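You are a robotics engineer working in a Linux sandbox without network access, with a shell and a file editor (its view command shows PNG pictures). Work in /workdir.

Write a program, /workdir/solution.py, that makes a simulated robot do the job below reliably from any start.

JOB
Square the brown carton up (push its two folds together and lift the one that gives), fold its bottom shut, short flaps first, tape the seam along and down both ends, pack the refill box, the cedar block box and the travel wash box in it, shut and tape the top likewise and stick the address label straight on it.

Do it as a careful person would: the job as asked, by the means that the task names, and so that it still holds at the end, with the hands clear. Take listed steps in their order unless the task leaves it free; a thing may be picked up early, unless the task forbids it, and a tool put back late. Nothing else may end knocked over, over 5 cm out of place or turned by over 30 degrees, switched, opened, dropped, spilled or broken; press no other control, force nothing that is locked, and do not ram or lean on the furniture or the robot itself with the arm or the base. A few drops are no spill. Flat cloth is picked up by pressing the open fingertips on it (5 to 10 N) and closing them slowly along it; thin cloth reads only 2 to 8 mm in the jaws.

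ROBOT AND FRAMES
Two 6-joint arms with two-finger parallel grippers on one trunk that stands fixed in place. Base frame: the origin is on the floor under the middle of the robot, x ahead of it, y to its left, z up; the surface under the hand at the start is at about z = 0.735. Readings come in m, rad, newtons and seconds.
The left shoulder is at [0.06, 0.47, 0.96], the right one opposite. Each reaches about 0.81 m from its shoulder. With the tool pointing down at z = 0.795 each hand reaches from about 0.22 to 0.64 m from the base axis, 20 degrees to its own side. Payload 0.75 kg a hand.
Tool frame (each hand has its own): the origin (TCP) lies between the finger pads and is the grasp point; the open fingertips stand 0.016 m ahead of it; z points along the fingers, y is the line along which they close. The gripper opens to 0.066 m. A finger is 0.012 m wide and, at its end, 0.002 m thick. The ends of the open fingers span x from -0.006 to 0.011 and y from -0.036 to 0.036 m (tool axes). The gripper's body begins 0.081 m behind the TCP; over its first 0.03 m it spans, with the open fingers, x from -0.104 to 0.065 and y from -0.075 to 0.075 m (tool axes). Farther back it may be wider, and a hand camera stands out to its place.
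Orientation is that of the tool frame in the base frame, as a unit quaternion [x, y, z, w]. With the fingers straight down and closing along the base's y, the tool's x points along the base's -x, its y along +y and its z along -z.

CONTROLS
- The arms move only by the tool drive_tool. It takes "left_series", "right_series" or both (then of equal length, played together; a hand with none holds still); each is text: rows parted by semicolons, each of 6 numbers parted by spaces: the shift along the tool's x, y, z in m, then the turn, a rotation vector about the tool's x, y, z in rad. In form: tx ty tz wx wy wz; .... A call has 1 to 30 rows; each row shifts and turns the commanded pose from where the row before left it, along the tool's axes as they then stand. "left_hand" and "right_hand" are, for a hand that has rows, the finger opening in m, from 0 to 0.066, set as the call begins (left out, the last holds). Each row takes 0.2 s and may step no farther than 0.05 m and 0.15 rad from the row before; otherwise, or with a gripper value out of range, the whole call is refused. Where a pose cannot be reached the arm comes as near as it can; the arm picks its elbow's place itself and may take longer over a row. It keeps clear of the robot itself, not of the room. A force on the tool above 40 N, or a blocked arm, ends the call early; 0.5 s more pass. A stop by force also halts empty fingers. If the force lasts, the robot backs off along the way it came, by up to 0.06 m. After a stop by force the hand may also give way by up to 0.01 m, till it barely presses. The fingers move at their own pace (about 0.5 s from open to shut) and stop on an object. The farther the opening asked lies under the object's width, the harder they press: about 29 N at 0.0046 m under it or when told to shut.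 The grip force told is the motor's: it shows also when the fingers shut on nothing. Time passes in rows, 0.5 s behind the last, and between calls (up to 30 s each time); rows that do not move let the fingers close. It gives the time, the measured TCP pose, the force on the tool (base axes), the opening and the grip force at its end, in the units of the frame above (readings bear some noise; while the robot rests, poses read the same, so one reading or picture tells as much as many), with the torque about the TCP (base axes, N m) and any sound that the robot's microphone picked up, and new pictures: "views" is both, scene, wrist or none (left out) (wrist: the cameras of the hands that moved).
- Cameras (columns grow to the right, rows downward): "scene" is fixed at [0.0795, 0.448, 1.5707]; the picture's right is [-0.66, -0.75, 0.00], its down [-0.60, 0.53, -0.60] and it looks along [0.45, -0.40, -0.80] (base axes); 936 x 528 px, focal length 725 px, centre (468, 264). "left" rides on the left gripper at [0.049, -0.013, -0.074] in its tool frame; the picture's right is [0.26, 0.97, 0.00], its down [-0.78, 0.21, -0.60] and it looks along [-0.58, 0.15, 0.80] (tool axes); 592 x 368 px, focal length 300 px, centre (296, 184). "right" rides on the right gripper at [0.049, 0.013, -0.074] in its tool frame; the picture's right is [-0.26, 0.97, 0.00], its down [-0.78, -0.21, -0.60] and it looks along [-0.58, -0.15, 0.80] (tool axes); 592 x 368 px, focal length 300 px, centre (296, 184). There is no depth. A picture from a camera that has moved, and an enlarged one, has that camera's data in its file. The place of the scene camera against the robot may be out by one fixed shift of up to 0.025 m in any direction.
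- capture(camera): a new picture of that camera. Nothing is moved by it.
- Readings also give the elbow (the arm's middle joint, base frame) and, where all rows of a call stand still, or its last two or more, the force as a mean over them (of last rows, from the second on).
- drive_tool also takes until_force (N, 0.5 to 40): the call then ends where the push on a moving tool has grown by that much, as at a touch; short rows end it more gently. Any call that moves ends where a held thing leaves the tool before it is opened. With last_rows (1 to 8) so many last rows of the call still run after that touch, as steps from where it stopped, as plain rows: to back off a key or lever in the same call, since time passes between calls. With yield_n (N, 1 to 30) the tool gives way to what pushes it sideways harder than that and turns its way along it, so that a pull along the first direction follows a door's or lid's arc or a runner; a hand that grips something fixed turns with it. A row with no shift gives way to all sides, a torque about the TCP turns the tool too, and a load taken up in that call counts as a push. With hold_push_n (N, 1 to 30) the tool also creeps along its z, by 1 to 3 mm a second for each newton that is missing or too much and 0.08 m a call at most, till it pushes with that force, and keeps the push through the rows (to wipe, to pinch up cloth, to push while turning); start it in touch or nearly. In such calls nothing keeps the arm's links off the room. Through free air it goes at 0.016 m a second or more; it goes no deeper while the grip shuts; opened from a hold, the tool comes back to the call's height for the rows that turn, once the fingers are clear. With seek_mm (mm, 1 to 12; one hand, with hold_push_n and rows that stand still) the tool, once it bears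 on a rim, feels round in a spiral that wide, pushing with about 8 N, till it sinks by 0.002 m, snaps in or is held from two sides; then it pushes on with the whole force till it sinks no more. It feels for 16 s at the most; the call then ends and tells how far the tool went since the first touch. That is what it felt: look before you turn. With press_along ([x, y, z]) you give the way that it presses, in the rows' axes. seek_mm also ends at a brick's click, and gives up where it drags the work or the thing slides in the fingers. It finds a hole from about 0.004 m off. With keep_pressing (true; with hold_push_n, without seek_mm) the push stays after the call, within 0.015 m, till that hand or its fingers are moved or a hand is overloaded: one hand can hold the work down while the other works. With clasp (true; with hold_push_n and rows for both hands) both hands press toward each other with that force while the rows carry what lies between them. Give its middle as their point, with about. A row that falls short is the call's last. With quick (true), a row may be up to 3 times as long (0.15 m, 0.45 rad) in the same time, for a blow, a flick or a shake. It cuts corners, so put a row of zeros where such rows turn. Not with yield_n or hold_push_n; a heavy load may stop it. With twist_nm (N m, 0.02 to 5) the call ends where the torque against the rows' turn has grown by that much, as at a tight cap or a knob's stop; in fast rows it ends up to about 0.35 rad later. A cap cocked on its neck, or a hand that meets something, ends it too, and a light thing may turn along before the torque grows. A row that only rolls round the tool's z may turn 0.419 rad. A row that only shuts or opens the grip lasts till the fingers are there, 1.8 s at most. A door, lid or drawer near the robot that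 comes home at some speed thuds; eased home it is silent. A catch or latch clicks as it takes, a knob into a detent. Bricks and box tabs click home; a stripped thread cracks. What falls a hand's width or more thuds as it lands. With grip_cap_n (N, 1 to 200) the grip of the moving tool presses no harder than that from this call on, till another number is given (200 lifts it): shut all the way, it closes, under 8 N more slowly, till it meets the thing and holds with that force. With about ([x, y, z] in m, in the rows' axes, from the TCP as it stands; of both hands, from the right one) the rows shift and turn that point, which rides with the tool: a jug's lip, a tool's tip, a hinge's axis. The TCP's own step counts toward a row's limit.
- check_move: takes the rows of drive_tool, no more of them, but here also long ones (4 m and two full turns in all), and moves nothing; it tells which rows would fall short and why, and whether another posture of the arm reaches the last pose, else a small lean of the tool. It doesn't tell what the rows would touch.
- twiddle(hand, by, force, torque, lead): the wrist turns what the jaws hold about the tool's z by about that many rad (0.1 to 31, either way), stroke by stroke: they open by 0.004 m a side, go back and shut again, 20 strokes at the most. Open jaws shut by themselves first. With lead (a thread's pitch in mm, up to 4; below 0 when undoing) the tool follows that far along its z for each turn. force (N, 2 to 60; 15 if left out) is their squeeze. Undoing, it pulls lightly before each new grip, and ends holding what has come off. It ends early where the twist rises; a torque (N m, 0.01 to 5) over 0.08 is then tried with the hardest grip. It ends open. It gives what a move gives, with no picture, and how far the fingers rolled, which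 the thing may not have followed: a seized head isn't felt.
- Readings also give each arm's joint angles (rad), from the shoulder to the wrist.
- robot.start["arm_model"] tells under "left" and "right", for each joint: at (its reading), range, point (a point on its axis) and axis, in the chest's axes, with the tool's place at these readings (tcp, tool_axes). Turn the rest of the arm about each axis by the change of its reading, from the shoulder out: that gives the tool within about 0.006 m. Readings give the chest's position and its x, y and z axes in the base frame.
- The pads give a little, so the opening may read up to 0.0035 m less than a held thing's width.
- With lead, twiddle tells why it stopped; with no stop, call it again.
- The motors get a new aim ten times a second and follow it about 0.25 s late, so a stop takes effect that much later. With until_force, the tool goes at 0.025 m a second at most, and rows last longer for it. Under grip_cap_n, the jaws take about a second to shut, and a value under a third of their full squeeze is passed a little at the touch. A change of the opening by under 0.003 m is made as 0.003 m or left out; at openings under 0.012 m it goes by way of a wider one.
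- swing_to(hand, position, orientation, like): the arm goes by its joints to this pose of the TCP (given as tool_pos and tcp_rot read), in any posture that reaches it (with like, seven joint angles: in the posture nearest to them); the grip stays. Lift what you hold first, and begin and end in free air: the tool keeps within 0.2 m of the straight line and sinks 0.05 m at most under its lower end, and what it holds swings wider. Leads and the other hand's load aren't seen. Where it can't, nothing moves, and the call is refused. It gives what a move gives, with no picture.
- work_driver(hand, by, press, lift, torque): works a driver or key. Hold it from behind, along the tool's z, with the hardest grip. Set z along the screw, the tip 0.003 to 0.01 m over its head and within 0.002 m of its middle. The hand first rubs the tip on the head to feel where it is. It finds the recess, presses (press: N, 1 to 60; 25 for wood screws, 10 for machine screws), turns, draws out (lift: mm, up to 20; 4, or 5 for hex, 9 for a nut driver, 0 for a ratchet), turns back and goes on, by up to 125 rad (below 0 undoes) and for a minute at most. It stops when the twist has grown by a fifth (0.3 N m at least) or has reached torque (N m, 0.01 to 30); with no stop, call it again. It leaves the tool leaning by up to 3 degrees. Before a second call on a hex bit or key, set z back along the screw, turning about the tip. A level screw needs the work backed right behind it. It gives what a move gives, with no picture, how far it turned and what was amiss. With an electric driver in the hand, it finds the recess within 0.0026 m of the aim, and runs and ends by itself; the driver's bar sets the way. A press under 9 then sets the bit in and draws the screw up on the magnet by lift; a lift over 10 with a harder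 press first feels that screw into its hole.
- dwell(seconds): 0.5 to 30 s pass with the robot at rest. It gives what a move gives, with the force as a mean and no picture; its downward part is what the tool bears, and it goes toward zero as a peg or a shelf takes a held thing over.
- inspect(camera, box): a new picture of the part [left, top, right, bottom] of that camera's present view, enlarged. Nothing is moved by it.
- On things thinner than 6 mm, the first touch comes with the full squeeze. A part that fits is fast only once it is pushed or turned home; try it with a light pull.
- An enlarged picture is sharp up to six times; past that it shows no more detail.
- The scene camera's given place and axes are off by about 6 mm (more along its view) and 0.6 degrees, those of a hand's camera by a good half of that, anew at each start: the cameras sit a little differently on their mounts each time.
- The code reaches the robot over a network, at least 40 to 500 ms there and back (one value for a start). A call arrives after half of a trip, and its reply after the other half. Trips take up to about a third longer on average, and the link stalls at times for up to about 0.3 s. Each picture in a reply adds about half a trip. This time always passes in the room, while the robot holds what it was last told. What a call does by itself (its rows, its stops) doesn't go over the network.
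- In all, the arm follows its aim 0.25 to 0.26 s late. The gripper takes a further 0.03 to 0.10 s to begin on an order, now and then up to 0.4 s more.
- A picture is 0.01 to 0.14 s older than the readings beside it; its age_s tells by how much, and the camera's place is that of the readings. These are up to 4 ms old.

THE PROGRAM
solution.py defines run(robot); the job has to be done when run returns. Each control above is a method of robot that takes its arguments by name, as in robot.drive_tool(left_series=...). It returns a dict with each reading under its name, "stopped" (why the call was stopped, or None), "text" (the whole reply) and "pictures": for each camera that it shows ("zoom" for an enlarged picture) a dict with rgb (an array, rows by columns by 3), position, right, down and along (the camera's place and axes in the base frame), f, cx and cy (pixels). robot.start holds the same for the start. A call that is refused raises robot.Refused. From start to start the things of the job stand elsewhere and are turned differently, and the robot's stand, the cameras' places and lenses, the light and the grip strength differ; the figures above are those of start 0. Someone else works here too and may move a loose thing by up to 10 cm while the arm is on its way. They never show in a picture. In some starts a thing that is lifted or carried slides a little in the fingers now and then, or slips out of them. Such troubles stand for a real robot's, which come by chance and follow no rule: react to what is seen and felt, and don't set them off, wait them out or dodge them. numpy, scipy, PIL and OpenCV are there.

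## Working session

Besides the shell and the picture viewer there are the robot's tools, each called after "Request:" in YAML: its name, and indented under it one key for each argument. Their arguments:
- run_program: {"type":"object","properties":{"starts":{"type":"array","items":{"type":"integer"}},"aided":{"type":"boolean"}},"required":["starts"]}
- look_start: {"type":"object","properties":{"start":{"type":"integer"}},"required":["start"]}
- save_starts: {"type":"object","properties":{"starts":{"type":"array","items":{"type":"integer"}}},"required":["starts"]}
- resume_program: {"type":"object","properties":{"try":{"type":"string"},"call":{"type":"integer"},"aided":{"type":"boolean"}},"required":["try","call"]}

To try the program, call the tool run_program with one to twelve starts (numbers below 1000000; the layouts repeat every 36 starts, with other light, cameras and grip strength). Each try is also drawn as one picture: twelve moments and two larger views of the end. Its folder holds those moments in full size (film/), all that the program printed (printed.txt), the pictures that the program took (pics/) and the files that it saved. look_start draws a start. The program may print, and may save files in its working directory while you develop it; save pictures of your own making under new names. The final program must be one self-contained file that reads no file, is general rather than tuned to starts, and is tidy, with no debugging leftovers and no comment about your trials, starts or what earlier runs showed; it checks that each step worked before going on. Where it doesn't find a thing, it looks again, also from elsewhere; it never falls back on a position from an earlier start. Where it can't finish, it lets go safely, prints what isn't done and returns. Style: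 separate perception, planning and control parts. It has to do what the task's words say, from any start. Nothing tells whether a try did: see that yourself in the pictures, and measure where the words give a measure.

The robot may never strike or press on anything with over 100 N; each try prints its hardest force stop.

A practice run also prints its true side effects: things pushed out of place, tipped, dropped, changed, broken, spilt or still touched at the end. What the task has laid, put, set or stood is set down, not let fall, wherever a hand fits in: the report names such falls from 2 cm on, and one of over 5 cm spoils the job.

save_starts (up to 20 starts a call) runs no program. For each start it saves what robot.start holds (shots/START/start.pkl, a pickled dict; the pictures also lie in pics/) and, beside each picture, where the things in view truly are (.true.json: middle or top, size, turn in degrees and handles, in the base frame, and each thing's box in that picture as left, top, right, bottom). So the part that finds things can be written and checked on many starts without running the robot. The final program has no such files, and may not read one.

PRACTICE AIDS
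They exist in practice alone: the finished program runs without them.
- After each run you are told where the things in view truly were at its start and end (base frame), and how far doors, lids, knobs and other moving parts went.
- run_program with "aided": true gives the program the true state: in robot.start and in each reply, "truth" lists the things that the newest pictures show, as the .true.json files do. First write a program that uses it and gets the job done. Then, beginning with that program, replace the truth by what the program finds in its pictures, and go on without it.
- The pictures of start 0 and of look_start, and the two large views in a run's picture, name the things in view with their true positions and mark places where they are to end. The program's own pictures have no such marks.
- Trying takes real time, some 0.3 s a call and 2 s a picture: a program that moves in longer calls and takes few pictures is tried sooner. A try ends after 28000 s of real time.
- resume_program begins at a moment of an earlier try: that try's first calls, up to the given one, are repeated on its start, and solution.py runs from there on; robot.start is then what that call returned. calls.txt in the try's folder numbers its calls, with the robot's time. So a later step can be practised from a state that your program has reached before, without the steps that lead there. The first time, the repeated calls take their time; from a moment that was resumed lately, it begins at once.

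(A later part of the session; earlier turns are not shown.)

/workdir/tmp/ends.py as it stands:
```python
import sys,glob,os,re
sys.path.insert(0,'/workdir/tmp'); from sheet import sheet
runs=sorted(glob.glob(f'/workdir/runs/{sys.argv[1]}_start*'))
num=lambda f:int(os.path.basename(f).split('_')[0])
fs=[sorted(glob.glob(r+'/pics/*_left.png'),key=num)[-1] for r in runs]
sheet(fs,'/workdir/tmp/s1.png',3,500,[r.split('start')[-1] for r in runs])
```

```bash
cd /workdir; mkdir -p /workdir/aside && mv runs/107_start466 aside/ && python3 tmp/ends.py 107 && cp tmp/s1.png tmp/v_ends.png && python3 tmp/seams.py 107 && cp tmp/s1.png tmp/v_seams.png && python3 tmp/inside.py 107 && cp tmp/s1.png tmp/v_inside.png; mv aside/107_start466 runs/; ls runs/107_start466; cat runs/107_start466/printed.txt
```

```text
432 869 [(418, 426), (808, 816)]
434 940 [(443, 451), (458, 466), (884, 891)]
436 861 [(426, 433), (800, 807)]
450 808 [(383, 390), (749, 756)]
451 838 [(405, 412), (420, 427), (781, 789)]
453 827 [(389, 397), (768, 775)]
461 833 [(386, 394), (771, 778)]
462 855 [(438, 446), (795, 803)]
463 942 [(495, 502), (885, 892)]
465 904 [(465, 473), (845, 853)]
494 864 [(436, 443), (802, 809)]
calls.txt
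film
film.png
pics
printed.txt
solution.py
Setback: the right hand was stopped on its way.
Setback: the right hand was stopped on its way.
Setback: the right hand was stopped on its way.
Setback: the right hand was stopped on its way.
Setback: the right hand was stopped on its way.
Stopped because the right hand was stopped on its way. Not done: tape the top; stick the label on; take the hands clear.
```

View /workdir/tmp/v_ends.png

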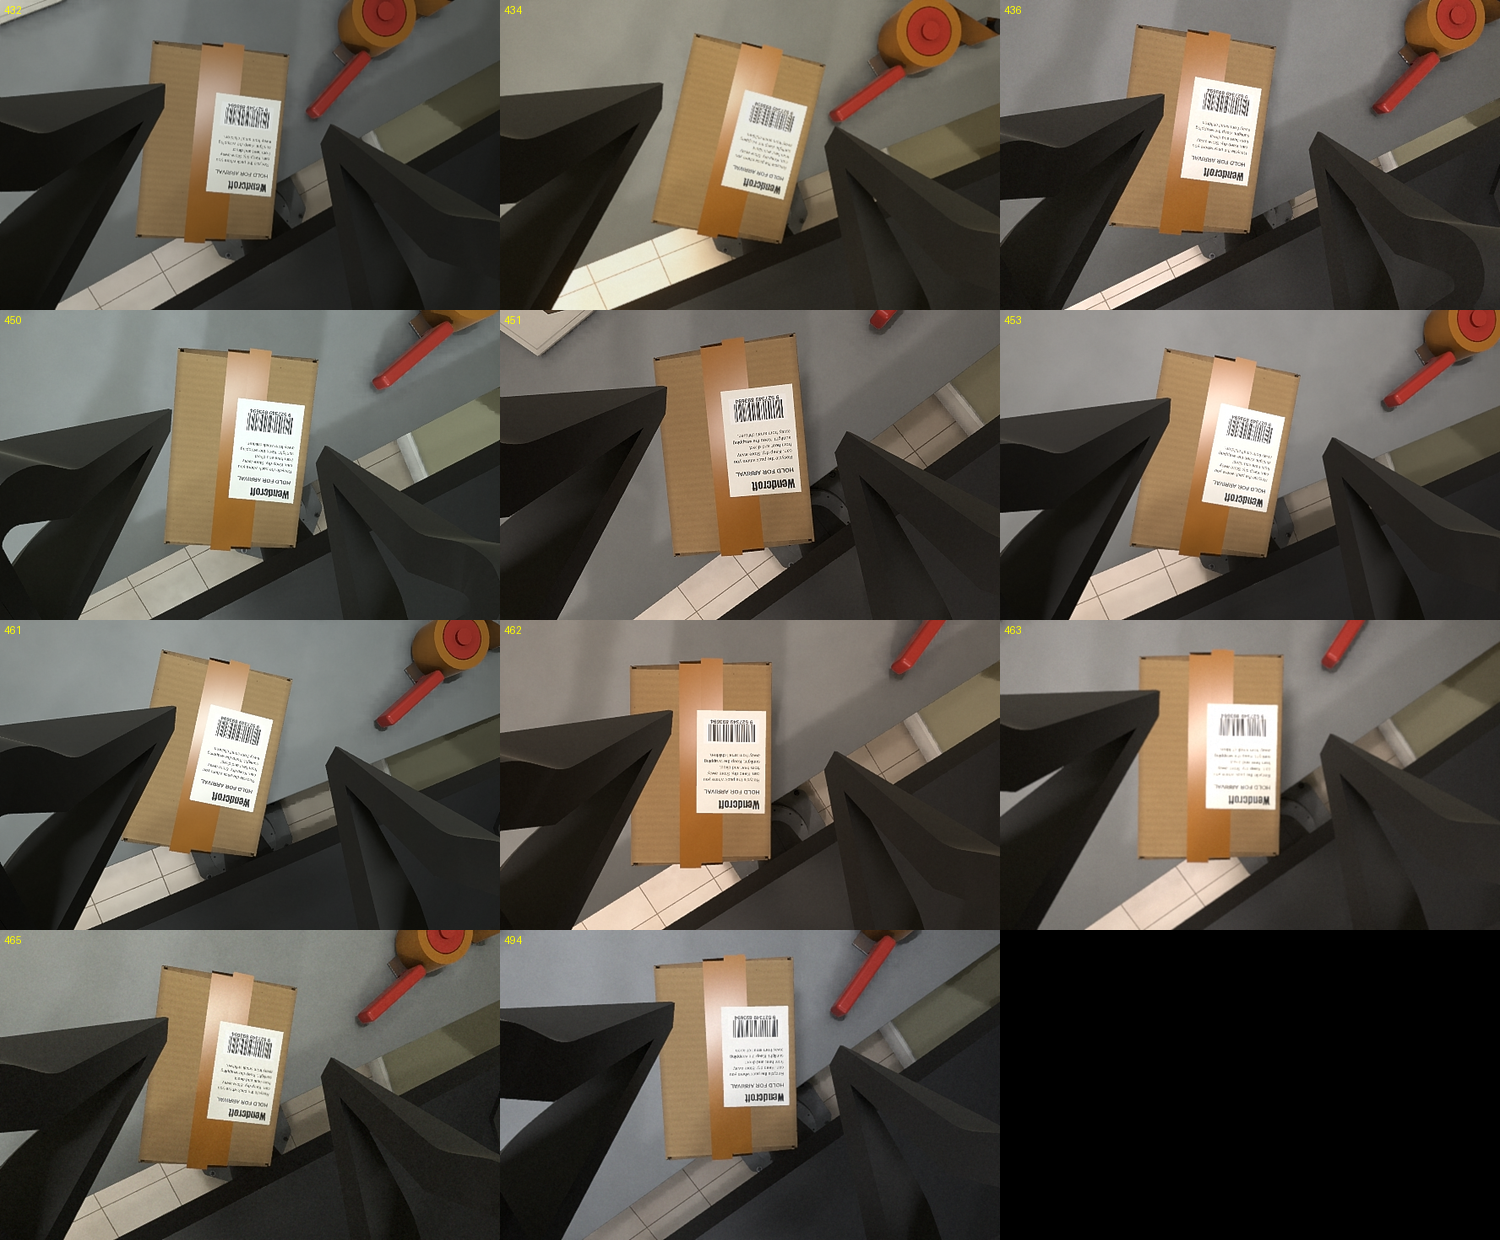

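View /workdir/tmp/v_seams.png

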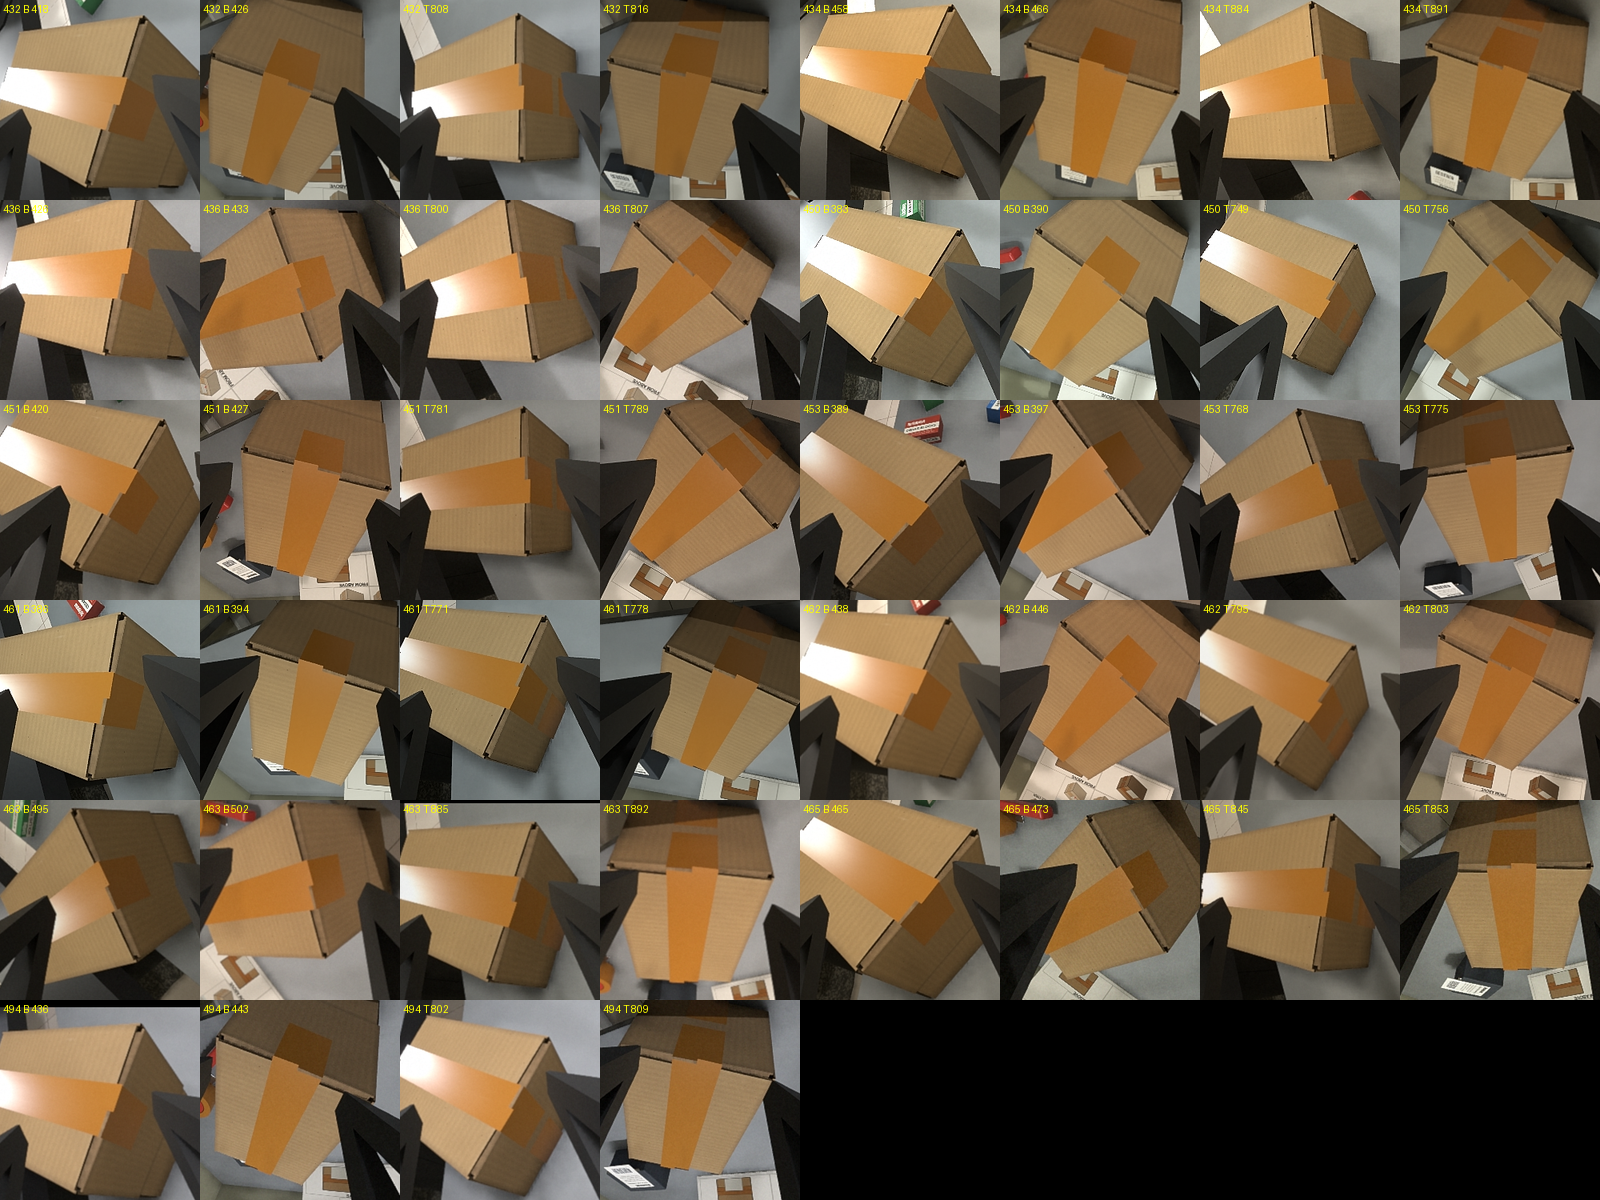

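View /workdir/tmp/v_inside.png

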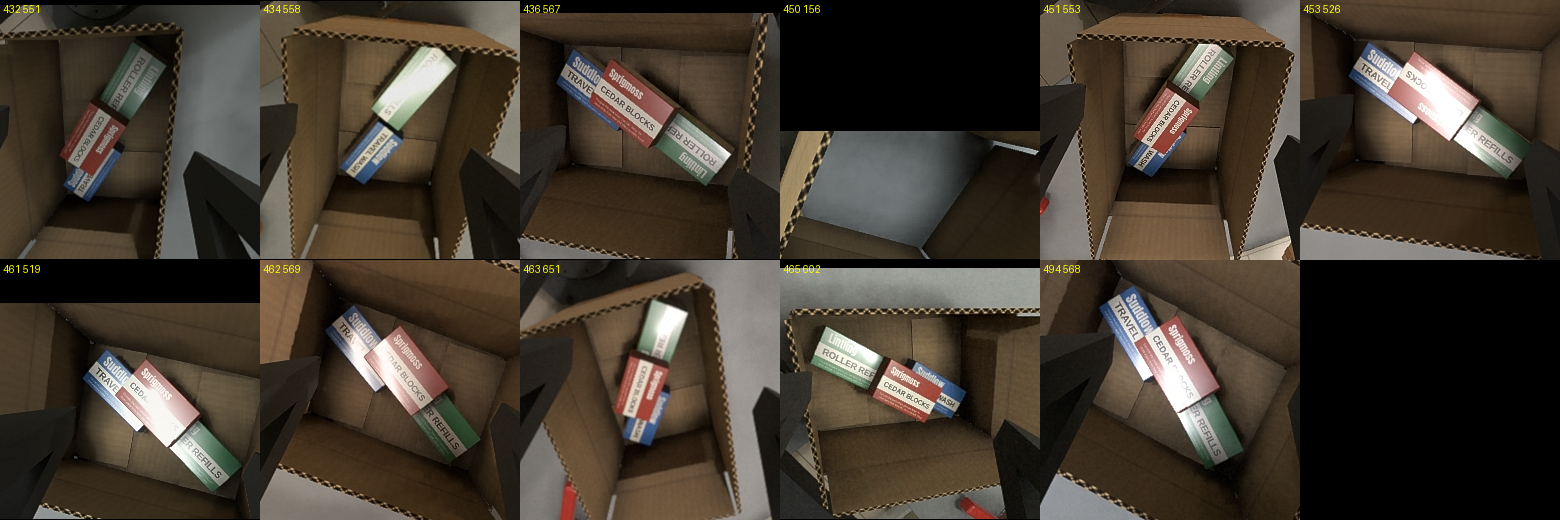

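View /workdir/runs/107_start466/film.png

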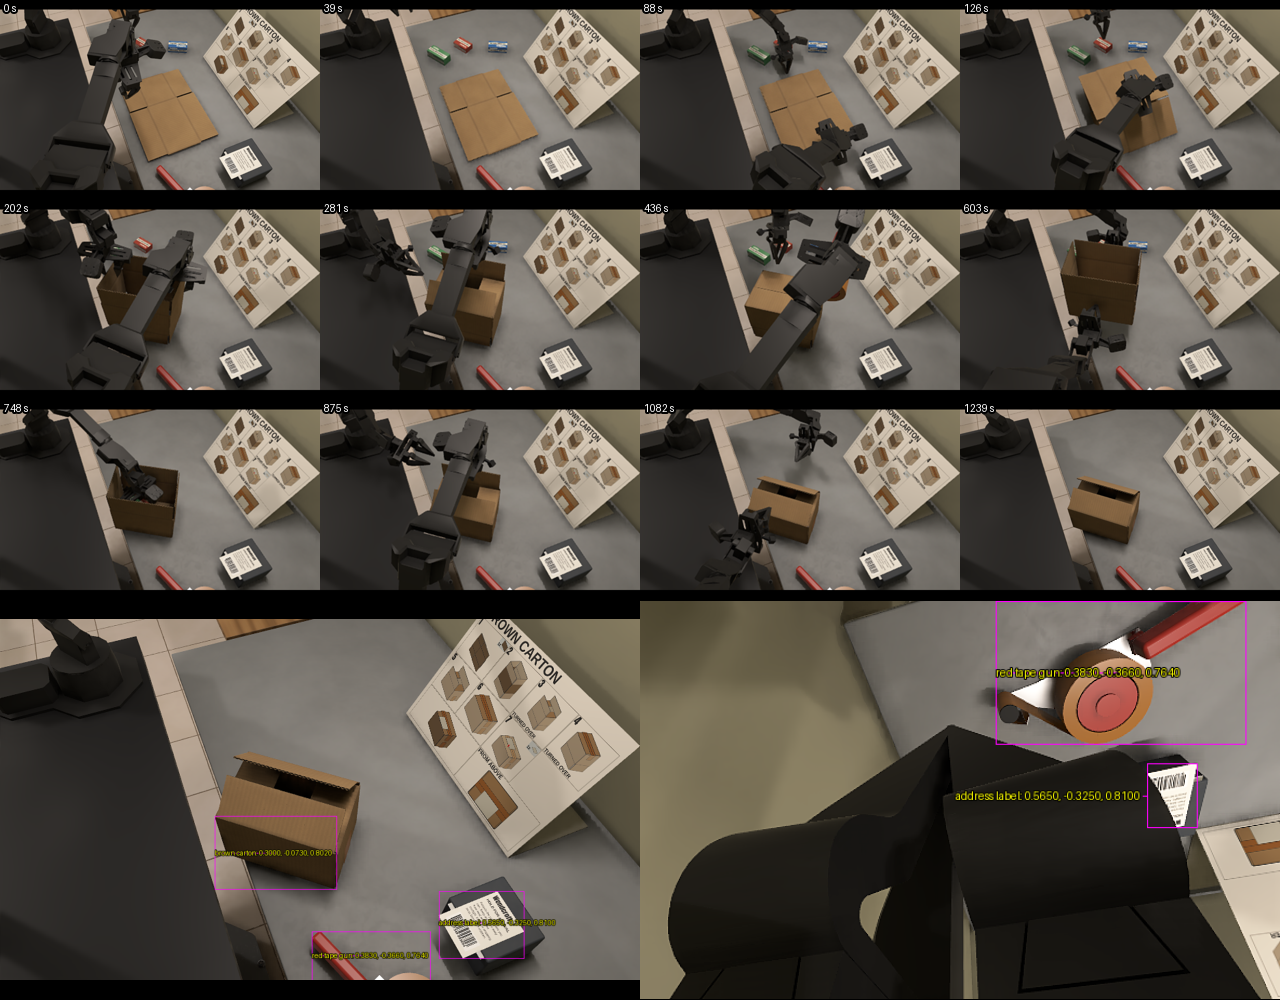

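```bash
cd /workdir && cat tmp/inside2.py; python3 tmp/inside2.py 107 434:560:660 450:480:580; wc -l runs/107_start466/calls.txt; tail -5 runs/107_start466/calls.txt | cut -c1-300; cat tmp/mot.py
```

```text
import sys,glob,os,json,numpy as np
from PIL import Image,ImageDraw
num=lambda f:int(os.path.basename(f).split('_')[0])
rows=[]
for a in sys.argv[2:]:
    s,lo,hi=a.split(':'); row=[]
    for f in sorted(glob.glob(f'/workdir/runs/{sys.argv[1]}_start{s}/pics/*_left.json'),key=num):
        if not int(lo)<=num(f)<=int(hi): continue
        j=json.load(open(f)); j=j.get('camera',j) if isinstance(j.get('camera'),dict) else j
        v=np.array([.355,0,.80])-j['position']; d=np.linalg.norm(v)
        if -v[2]/d<0.9: continue
        z=v@j['along']; u=j['cx']+j['f']*(v@j['right'])/z; w=j['cy']+j['f']*(v@j['down'])/z
        im=Image.open(f[:-4]+'png').convert('RGB').crop((int(u-100),int(w-100),int(u+100),int(w+100))).resize((150,150),Image.LANCZOS)
        ImageDraw.Draw(im).text((3,3),f'{s} {num(f)}',fill=(255,255,0)); row.append(im)
    rows.append(row[:11])
S=Image.new('RGB',(150*11,150*len(rows)))
for i,row in enumerate(rows):
    for k,im in enumerate(row): S.paste(im,(150*k,150*i))
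S.save('/workdir/tmp/s1.png')
712 runs/107_start466/calls.txt
708 1228.1 s swing_to
709 1229.1 s swing_to
710 1231.2 s drive_tool
711 1233.3 s swing_to
712 1239.3 s drive_tool
"""mot.py RUN LO HI [hand]"""
import pickle,numpy as np,sys
sys.path.insert(0,'/workdir/dev'); import core
np.set_printoptions(precision=3,suppress=True,linewidth=200)
for m in pickle.load(open(f'/workdir/runs/{sys.argv[1]}/motion.pkl','rb')):
    if int(sys.argv[2])<=m[0]<=int(sys.argv[3]) and m[1][0] in (sys.argv[4:] or ['lr'])[0]:
        g,t=core.tool_pose(m[1],m[2]),core.tool_pose(m[1],m[6])
        print(m[0],m[1][0],'goal',g.p,'err',(1000*(t.p-g.p)).round().astype(int),'dq',(1000*(m[6]-m[2])).round().astype(int),'ff',m[5].round(),'felt',m[8].round(),'STOP'*m[9])
```

```bash
cd /workdir && grep -n "def " src/g_steps.py src/z_job.py | cut -c1-140
```

```text
src/g_steps.py:19:    def __init__(self, robot):
src/g_steps.py:32:    def site(self, name="carton"):
src/g_steps.py:35:    def park(self, hand):
src/g_steps.py:38:    def clear_hands(self):
src/g_steps.py:42:    def approach(self, hand, name, pose_for, **options):
src/g_steps.py:58:    def flap_angle(self, side):
src/g_steps.py:62:    def expect_flaps(self, long, short, spread=0.08):
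src/g_steps.py:69:    def expect_carton(self, stance, place, shear, flaps, spread):
src/g_steps.py:77:    def survey_views(self, distance):
src/g_steps.py:85:    def survey(self):
src/g_steps.py:109:    def holds(self, hand, width):
src/g_steps.py:112:    def take_box(self, name, hand, end, grasp):
src/g_steps.py:116:        def state():
src/g_steps.py:147:    def move_box(self, name):
src/g_steps.py:162:    def set_down(self, hand, pose):
src/g_steps.py:175:    def gun_is_at(self, state, tolerance):
src/g_steps.py:179:    def take_gun(self):
src/g_steps.py:202:    def lay_gun(self, state):
src/g_steps.py:217:    def put_gun_back(self):
src/g_steps.py:222:    def make_room(self):
src/g_steps.py:240:    def draw_carton_near(self):
src/g_steps.py:263:    def square_up(self):
src/g_steps.py:291:    def on_fold(self, site, hand):
src/g_steps.py:297:    def open_folds(self, site, height):
src/g_steps.py:301:        def push(force, way):
src/g_steps.py:304:        def gap():
src/g_steps.py:325:    def work_folds(self, site, table):
src/g_steps.py:329:        def right(angle, corner=RIGHT_FOLD, above=0.003):
src/g_steps.py:353:    def flap_hinge(self):
src/g_steps.py:358:    def stand_up(self):
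src/g_steps.py:399:    def move_clasp(self, here, there, stops, force, **options):
src/g_steps.py:405:    def clasp_carton(self, height):
src/g_steps.py:417:    def release_clasp(self, here, there, height, turned):
src/g_steps.py:424:    def turn_over(self):
src/g_steps.py:444:    def work_spot(self):
src/g_steps.py:447:    def off_spot(self):
src/g_steps.py:450:    def site_on_spot(self):
src/g_steps.py:455:    def centre_carton(self):
src/g_steps.py:471:    def draw_by_flap(self, there):
src/g_steps.py:475:        def pinch(site):
src/g_steps.py:489:    def carry_between_hands(self, there):
src/g_steps.py:500:    def fold_short_flaps(self):
src/g_steps.py:508:    def push_short_flaps(self):
src/g_steps.py:512:        def pad(hand, angle, radius, gap, tilt):
src/g_steps.py:515:        def folding(hand, angle):
src/g_steps.py:534:    def crease_short_flaps(self):
src/g_steps.py:558:    def look_along_seam(self, hand, beyond):
src/g_steps.py:565:    def pinch_long_flap(self, side):
src/g_steps.py:569:        def pinch():
src/g_steps.py:585:    def crease_long_flap(self, side):
src/g_steps.py:616:    def fold_long_flaps(self):
src/g_steps.py:630:    def hold_long_flaps(self):
src/g_steps.py:649:    def roller_place(self, site):
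src/g_steps.py:653:    def gun_at(self, site, along, height, lean):
src/g_steps.py:658:    def roll_to(self, site, along, height, lean, speed=0.008, force=None):
src/g_steps.py:662:    def roll_on_wall(self, site, along, heights, lean):
src/g_steps.py:675:    def gun_give(self, site):
src/g_steps.py:679:    def roll_on_top(self, site, along, lean):
src/g_steps.py:685:    def steady_carton(self, site, across, force):
src/g_steps.py:691:    def lift_left_hand(self):
src/g_steps.py:695:    def fetch_gun(self):
src/g_steps.py:720:    def tape_far_end(self, site):
src/g_steps.py:732:    def tape_seam(self, site):
src/g_steps.py:750:    def tape_near_end(self, site, edge, height):
src/g_steps.py:765:    def run_tape(self):
src/g_steps.py:778:    def taped_spots(self):
src/g_steps.py:795:    def check_tape(self):
src/g_steps.py:807:    def tape(self):
src/g_steps.py:824:    def pack(self):
src/g_steps.py:838:    def put_in(self, name):
src/g_steps.py:845:        def tips_over(height, lean=grasp.lean, along=rail):
src/g_steps.py:874:    def is_packed(self, name):
src/g_steps.py:888:    def take_label(self, hold):
src/g_steps.py:893:        def pose(depth, height):
src/g_steps.py:914:    def dab(self, site, along):
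src/g_steps.py:919:    def lift_finger(self):
src/g_steps.py:923:    def lay_label(self, hold):
src/g_steps.py:944:    def stick_label(self):
src/g_steps.py:960:    def check_label(self):
src/z_job.py:4:    def withdraw(self):
src/z_job.py:12:    def back_out(self, hand):
src/z_job.py:20:    def put_back(self, hand):
src/z_job.py:29:    def look_again(self):
src/z_job.py:43:    def find_fallen(self, name):
src/z_job.py:51:    def restore_gun(self):
src/z_job.py:74:    def topple_gun(self):
src/z_job.py:81:    def slide_gun(self, pose, shift):
src/z_job.py:96:    def rehang_gun(self, place, take, lift, lay):
src/z_job.py:100:        def gun():
src/z_job.py:123:    def lay_hanging_gun(self, gun, hold):
src/z_job.py:142:    def steps(self):
src/z_job.py:158:    def attempt(self, step):
src/z_job.py:176:def run(robot):
```

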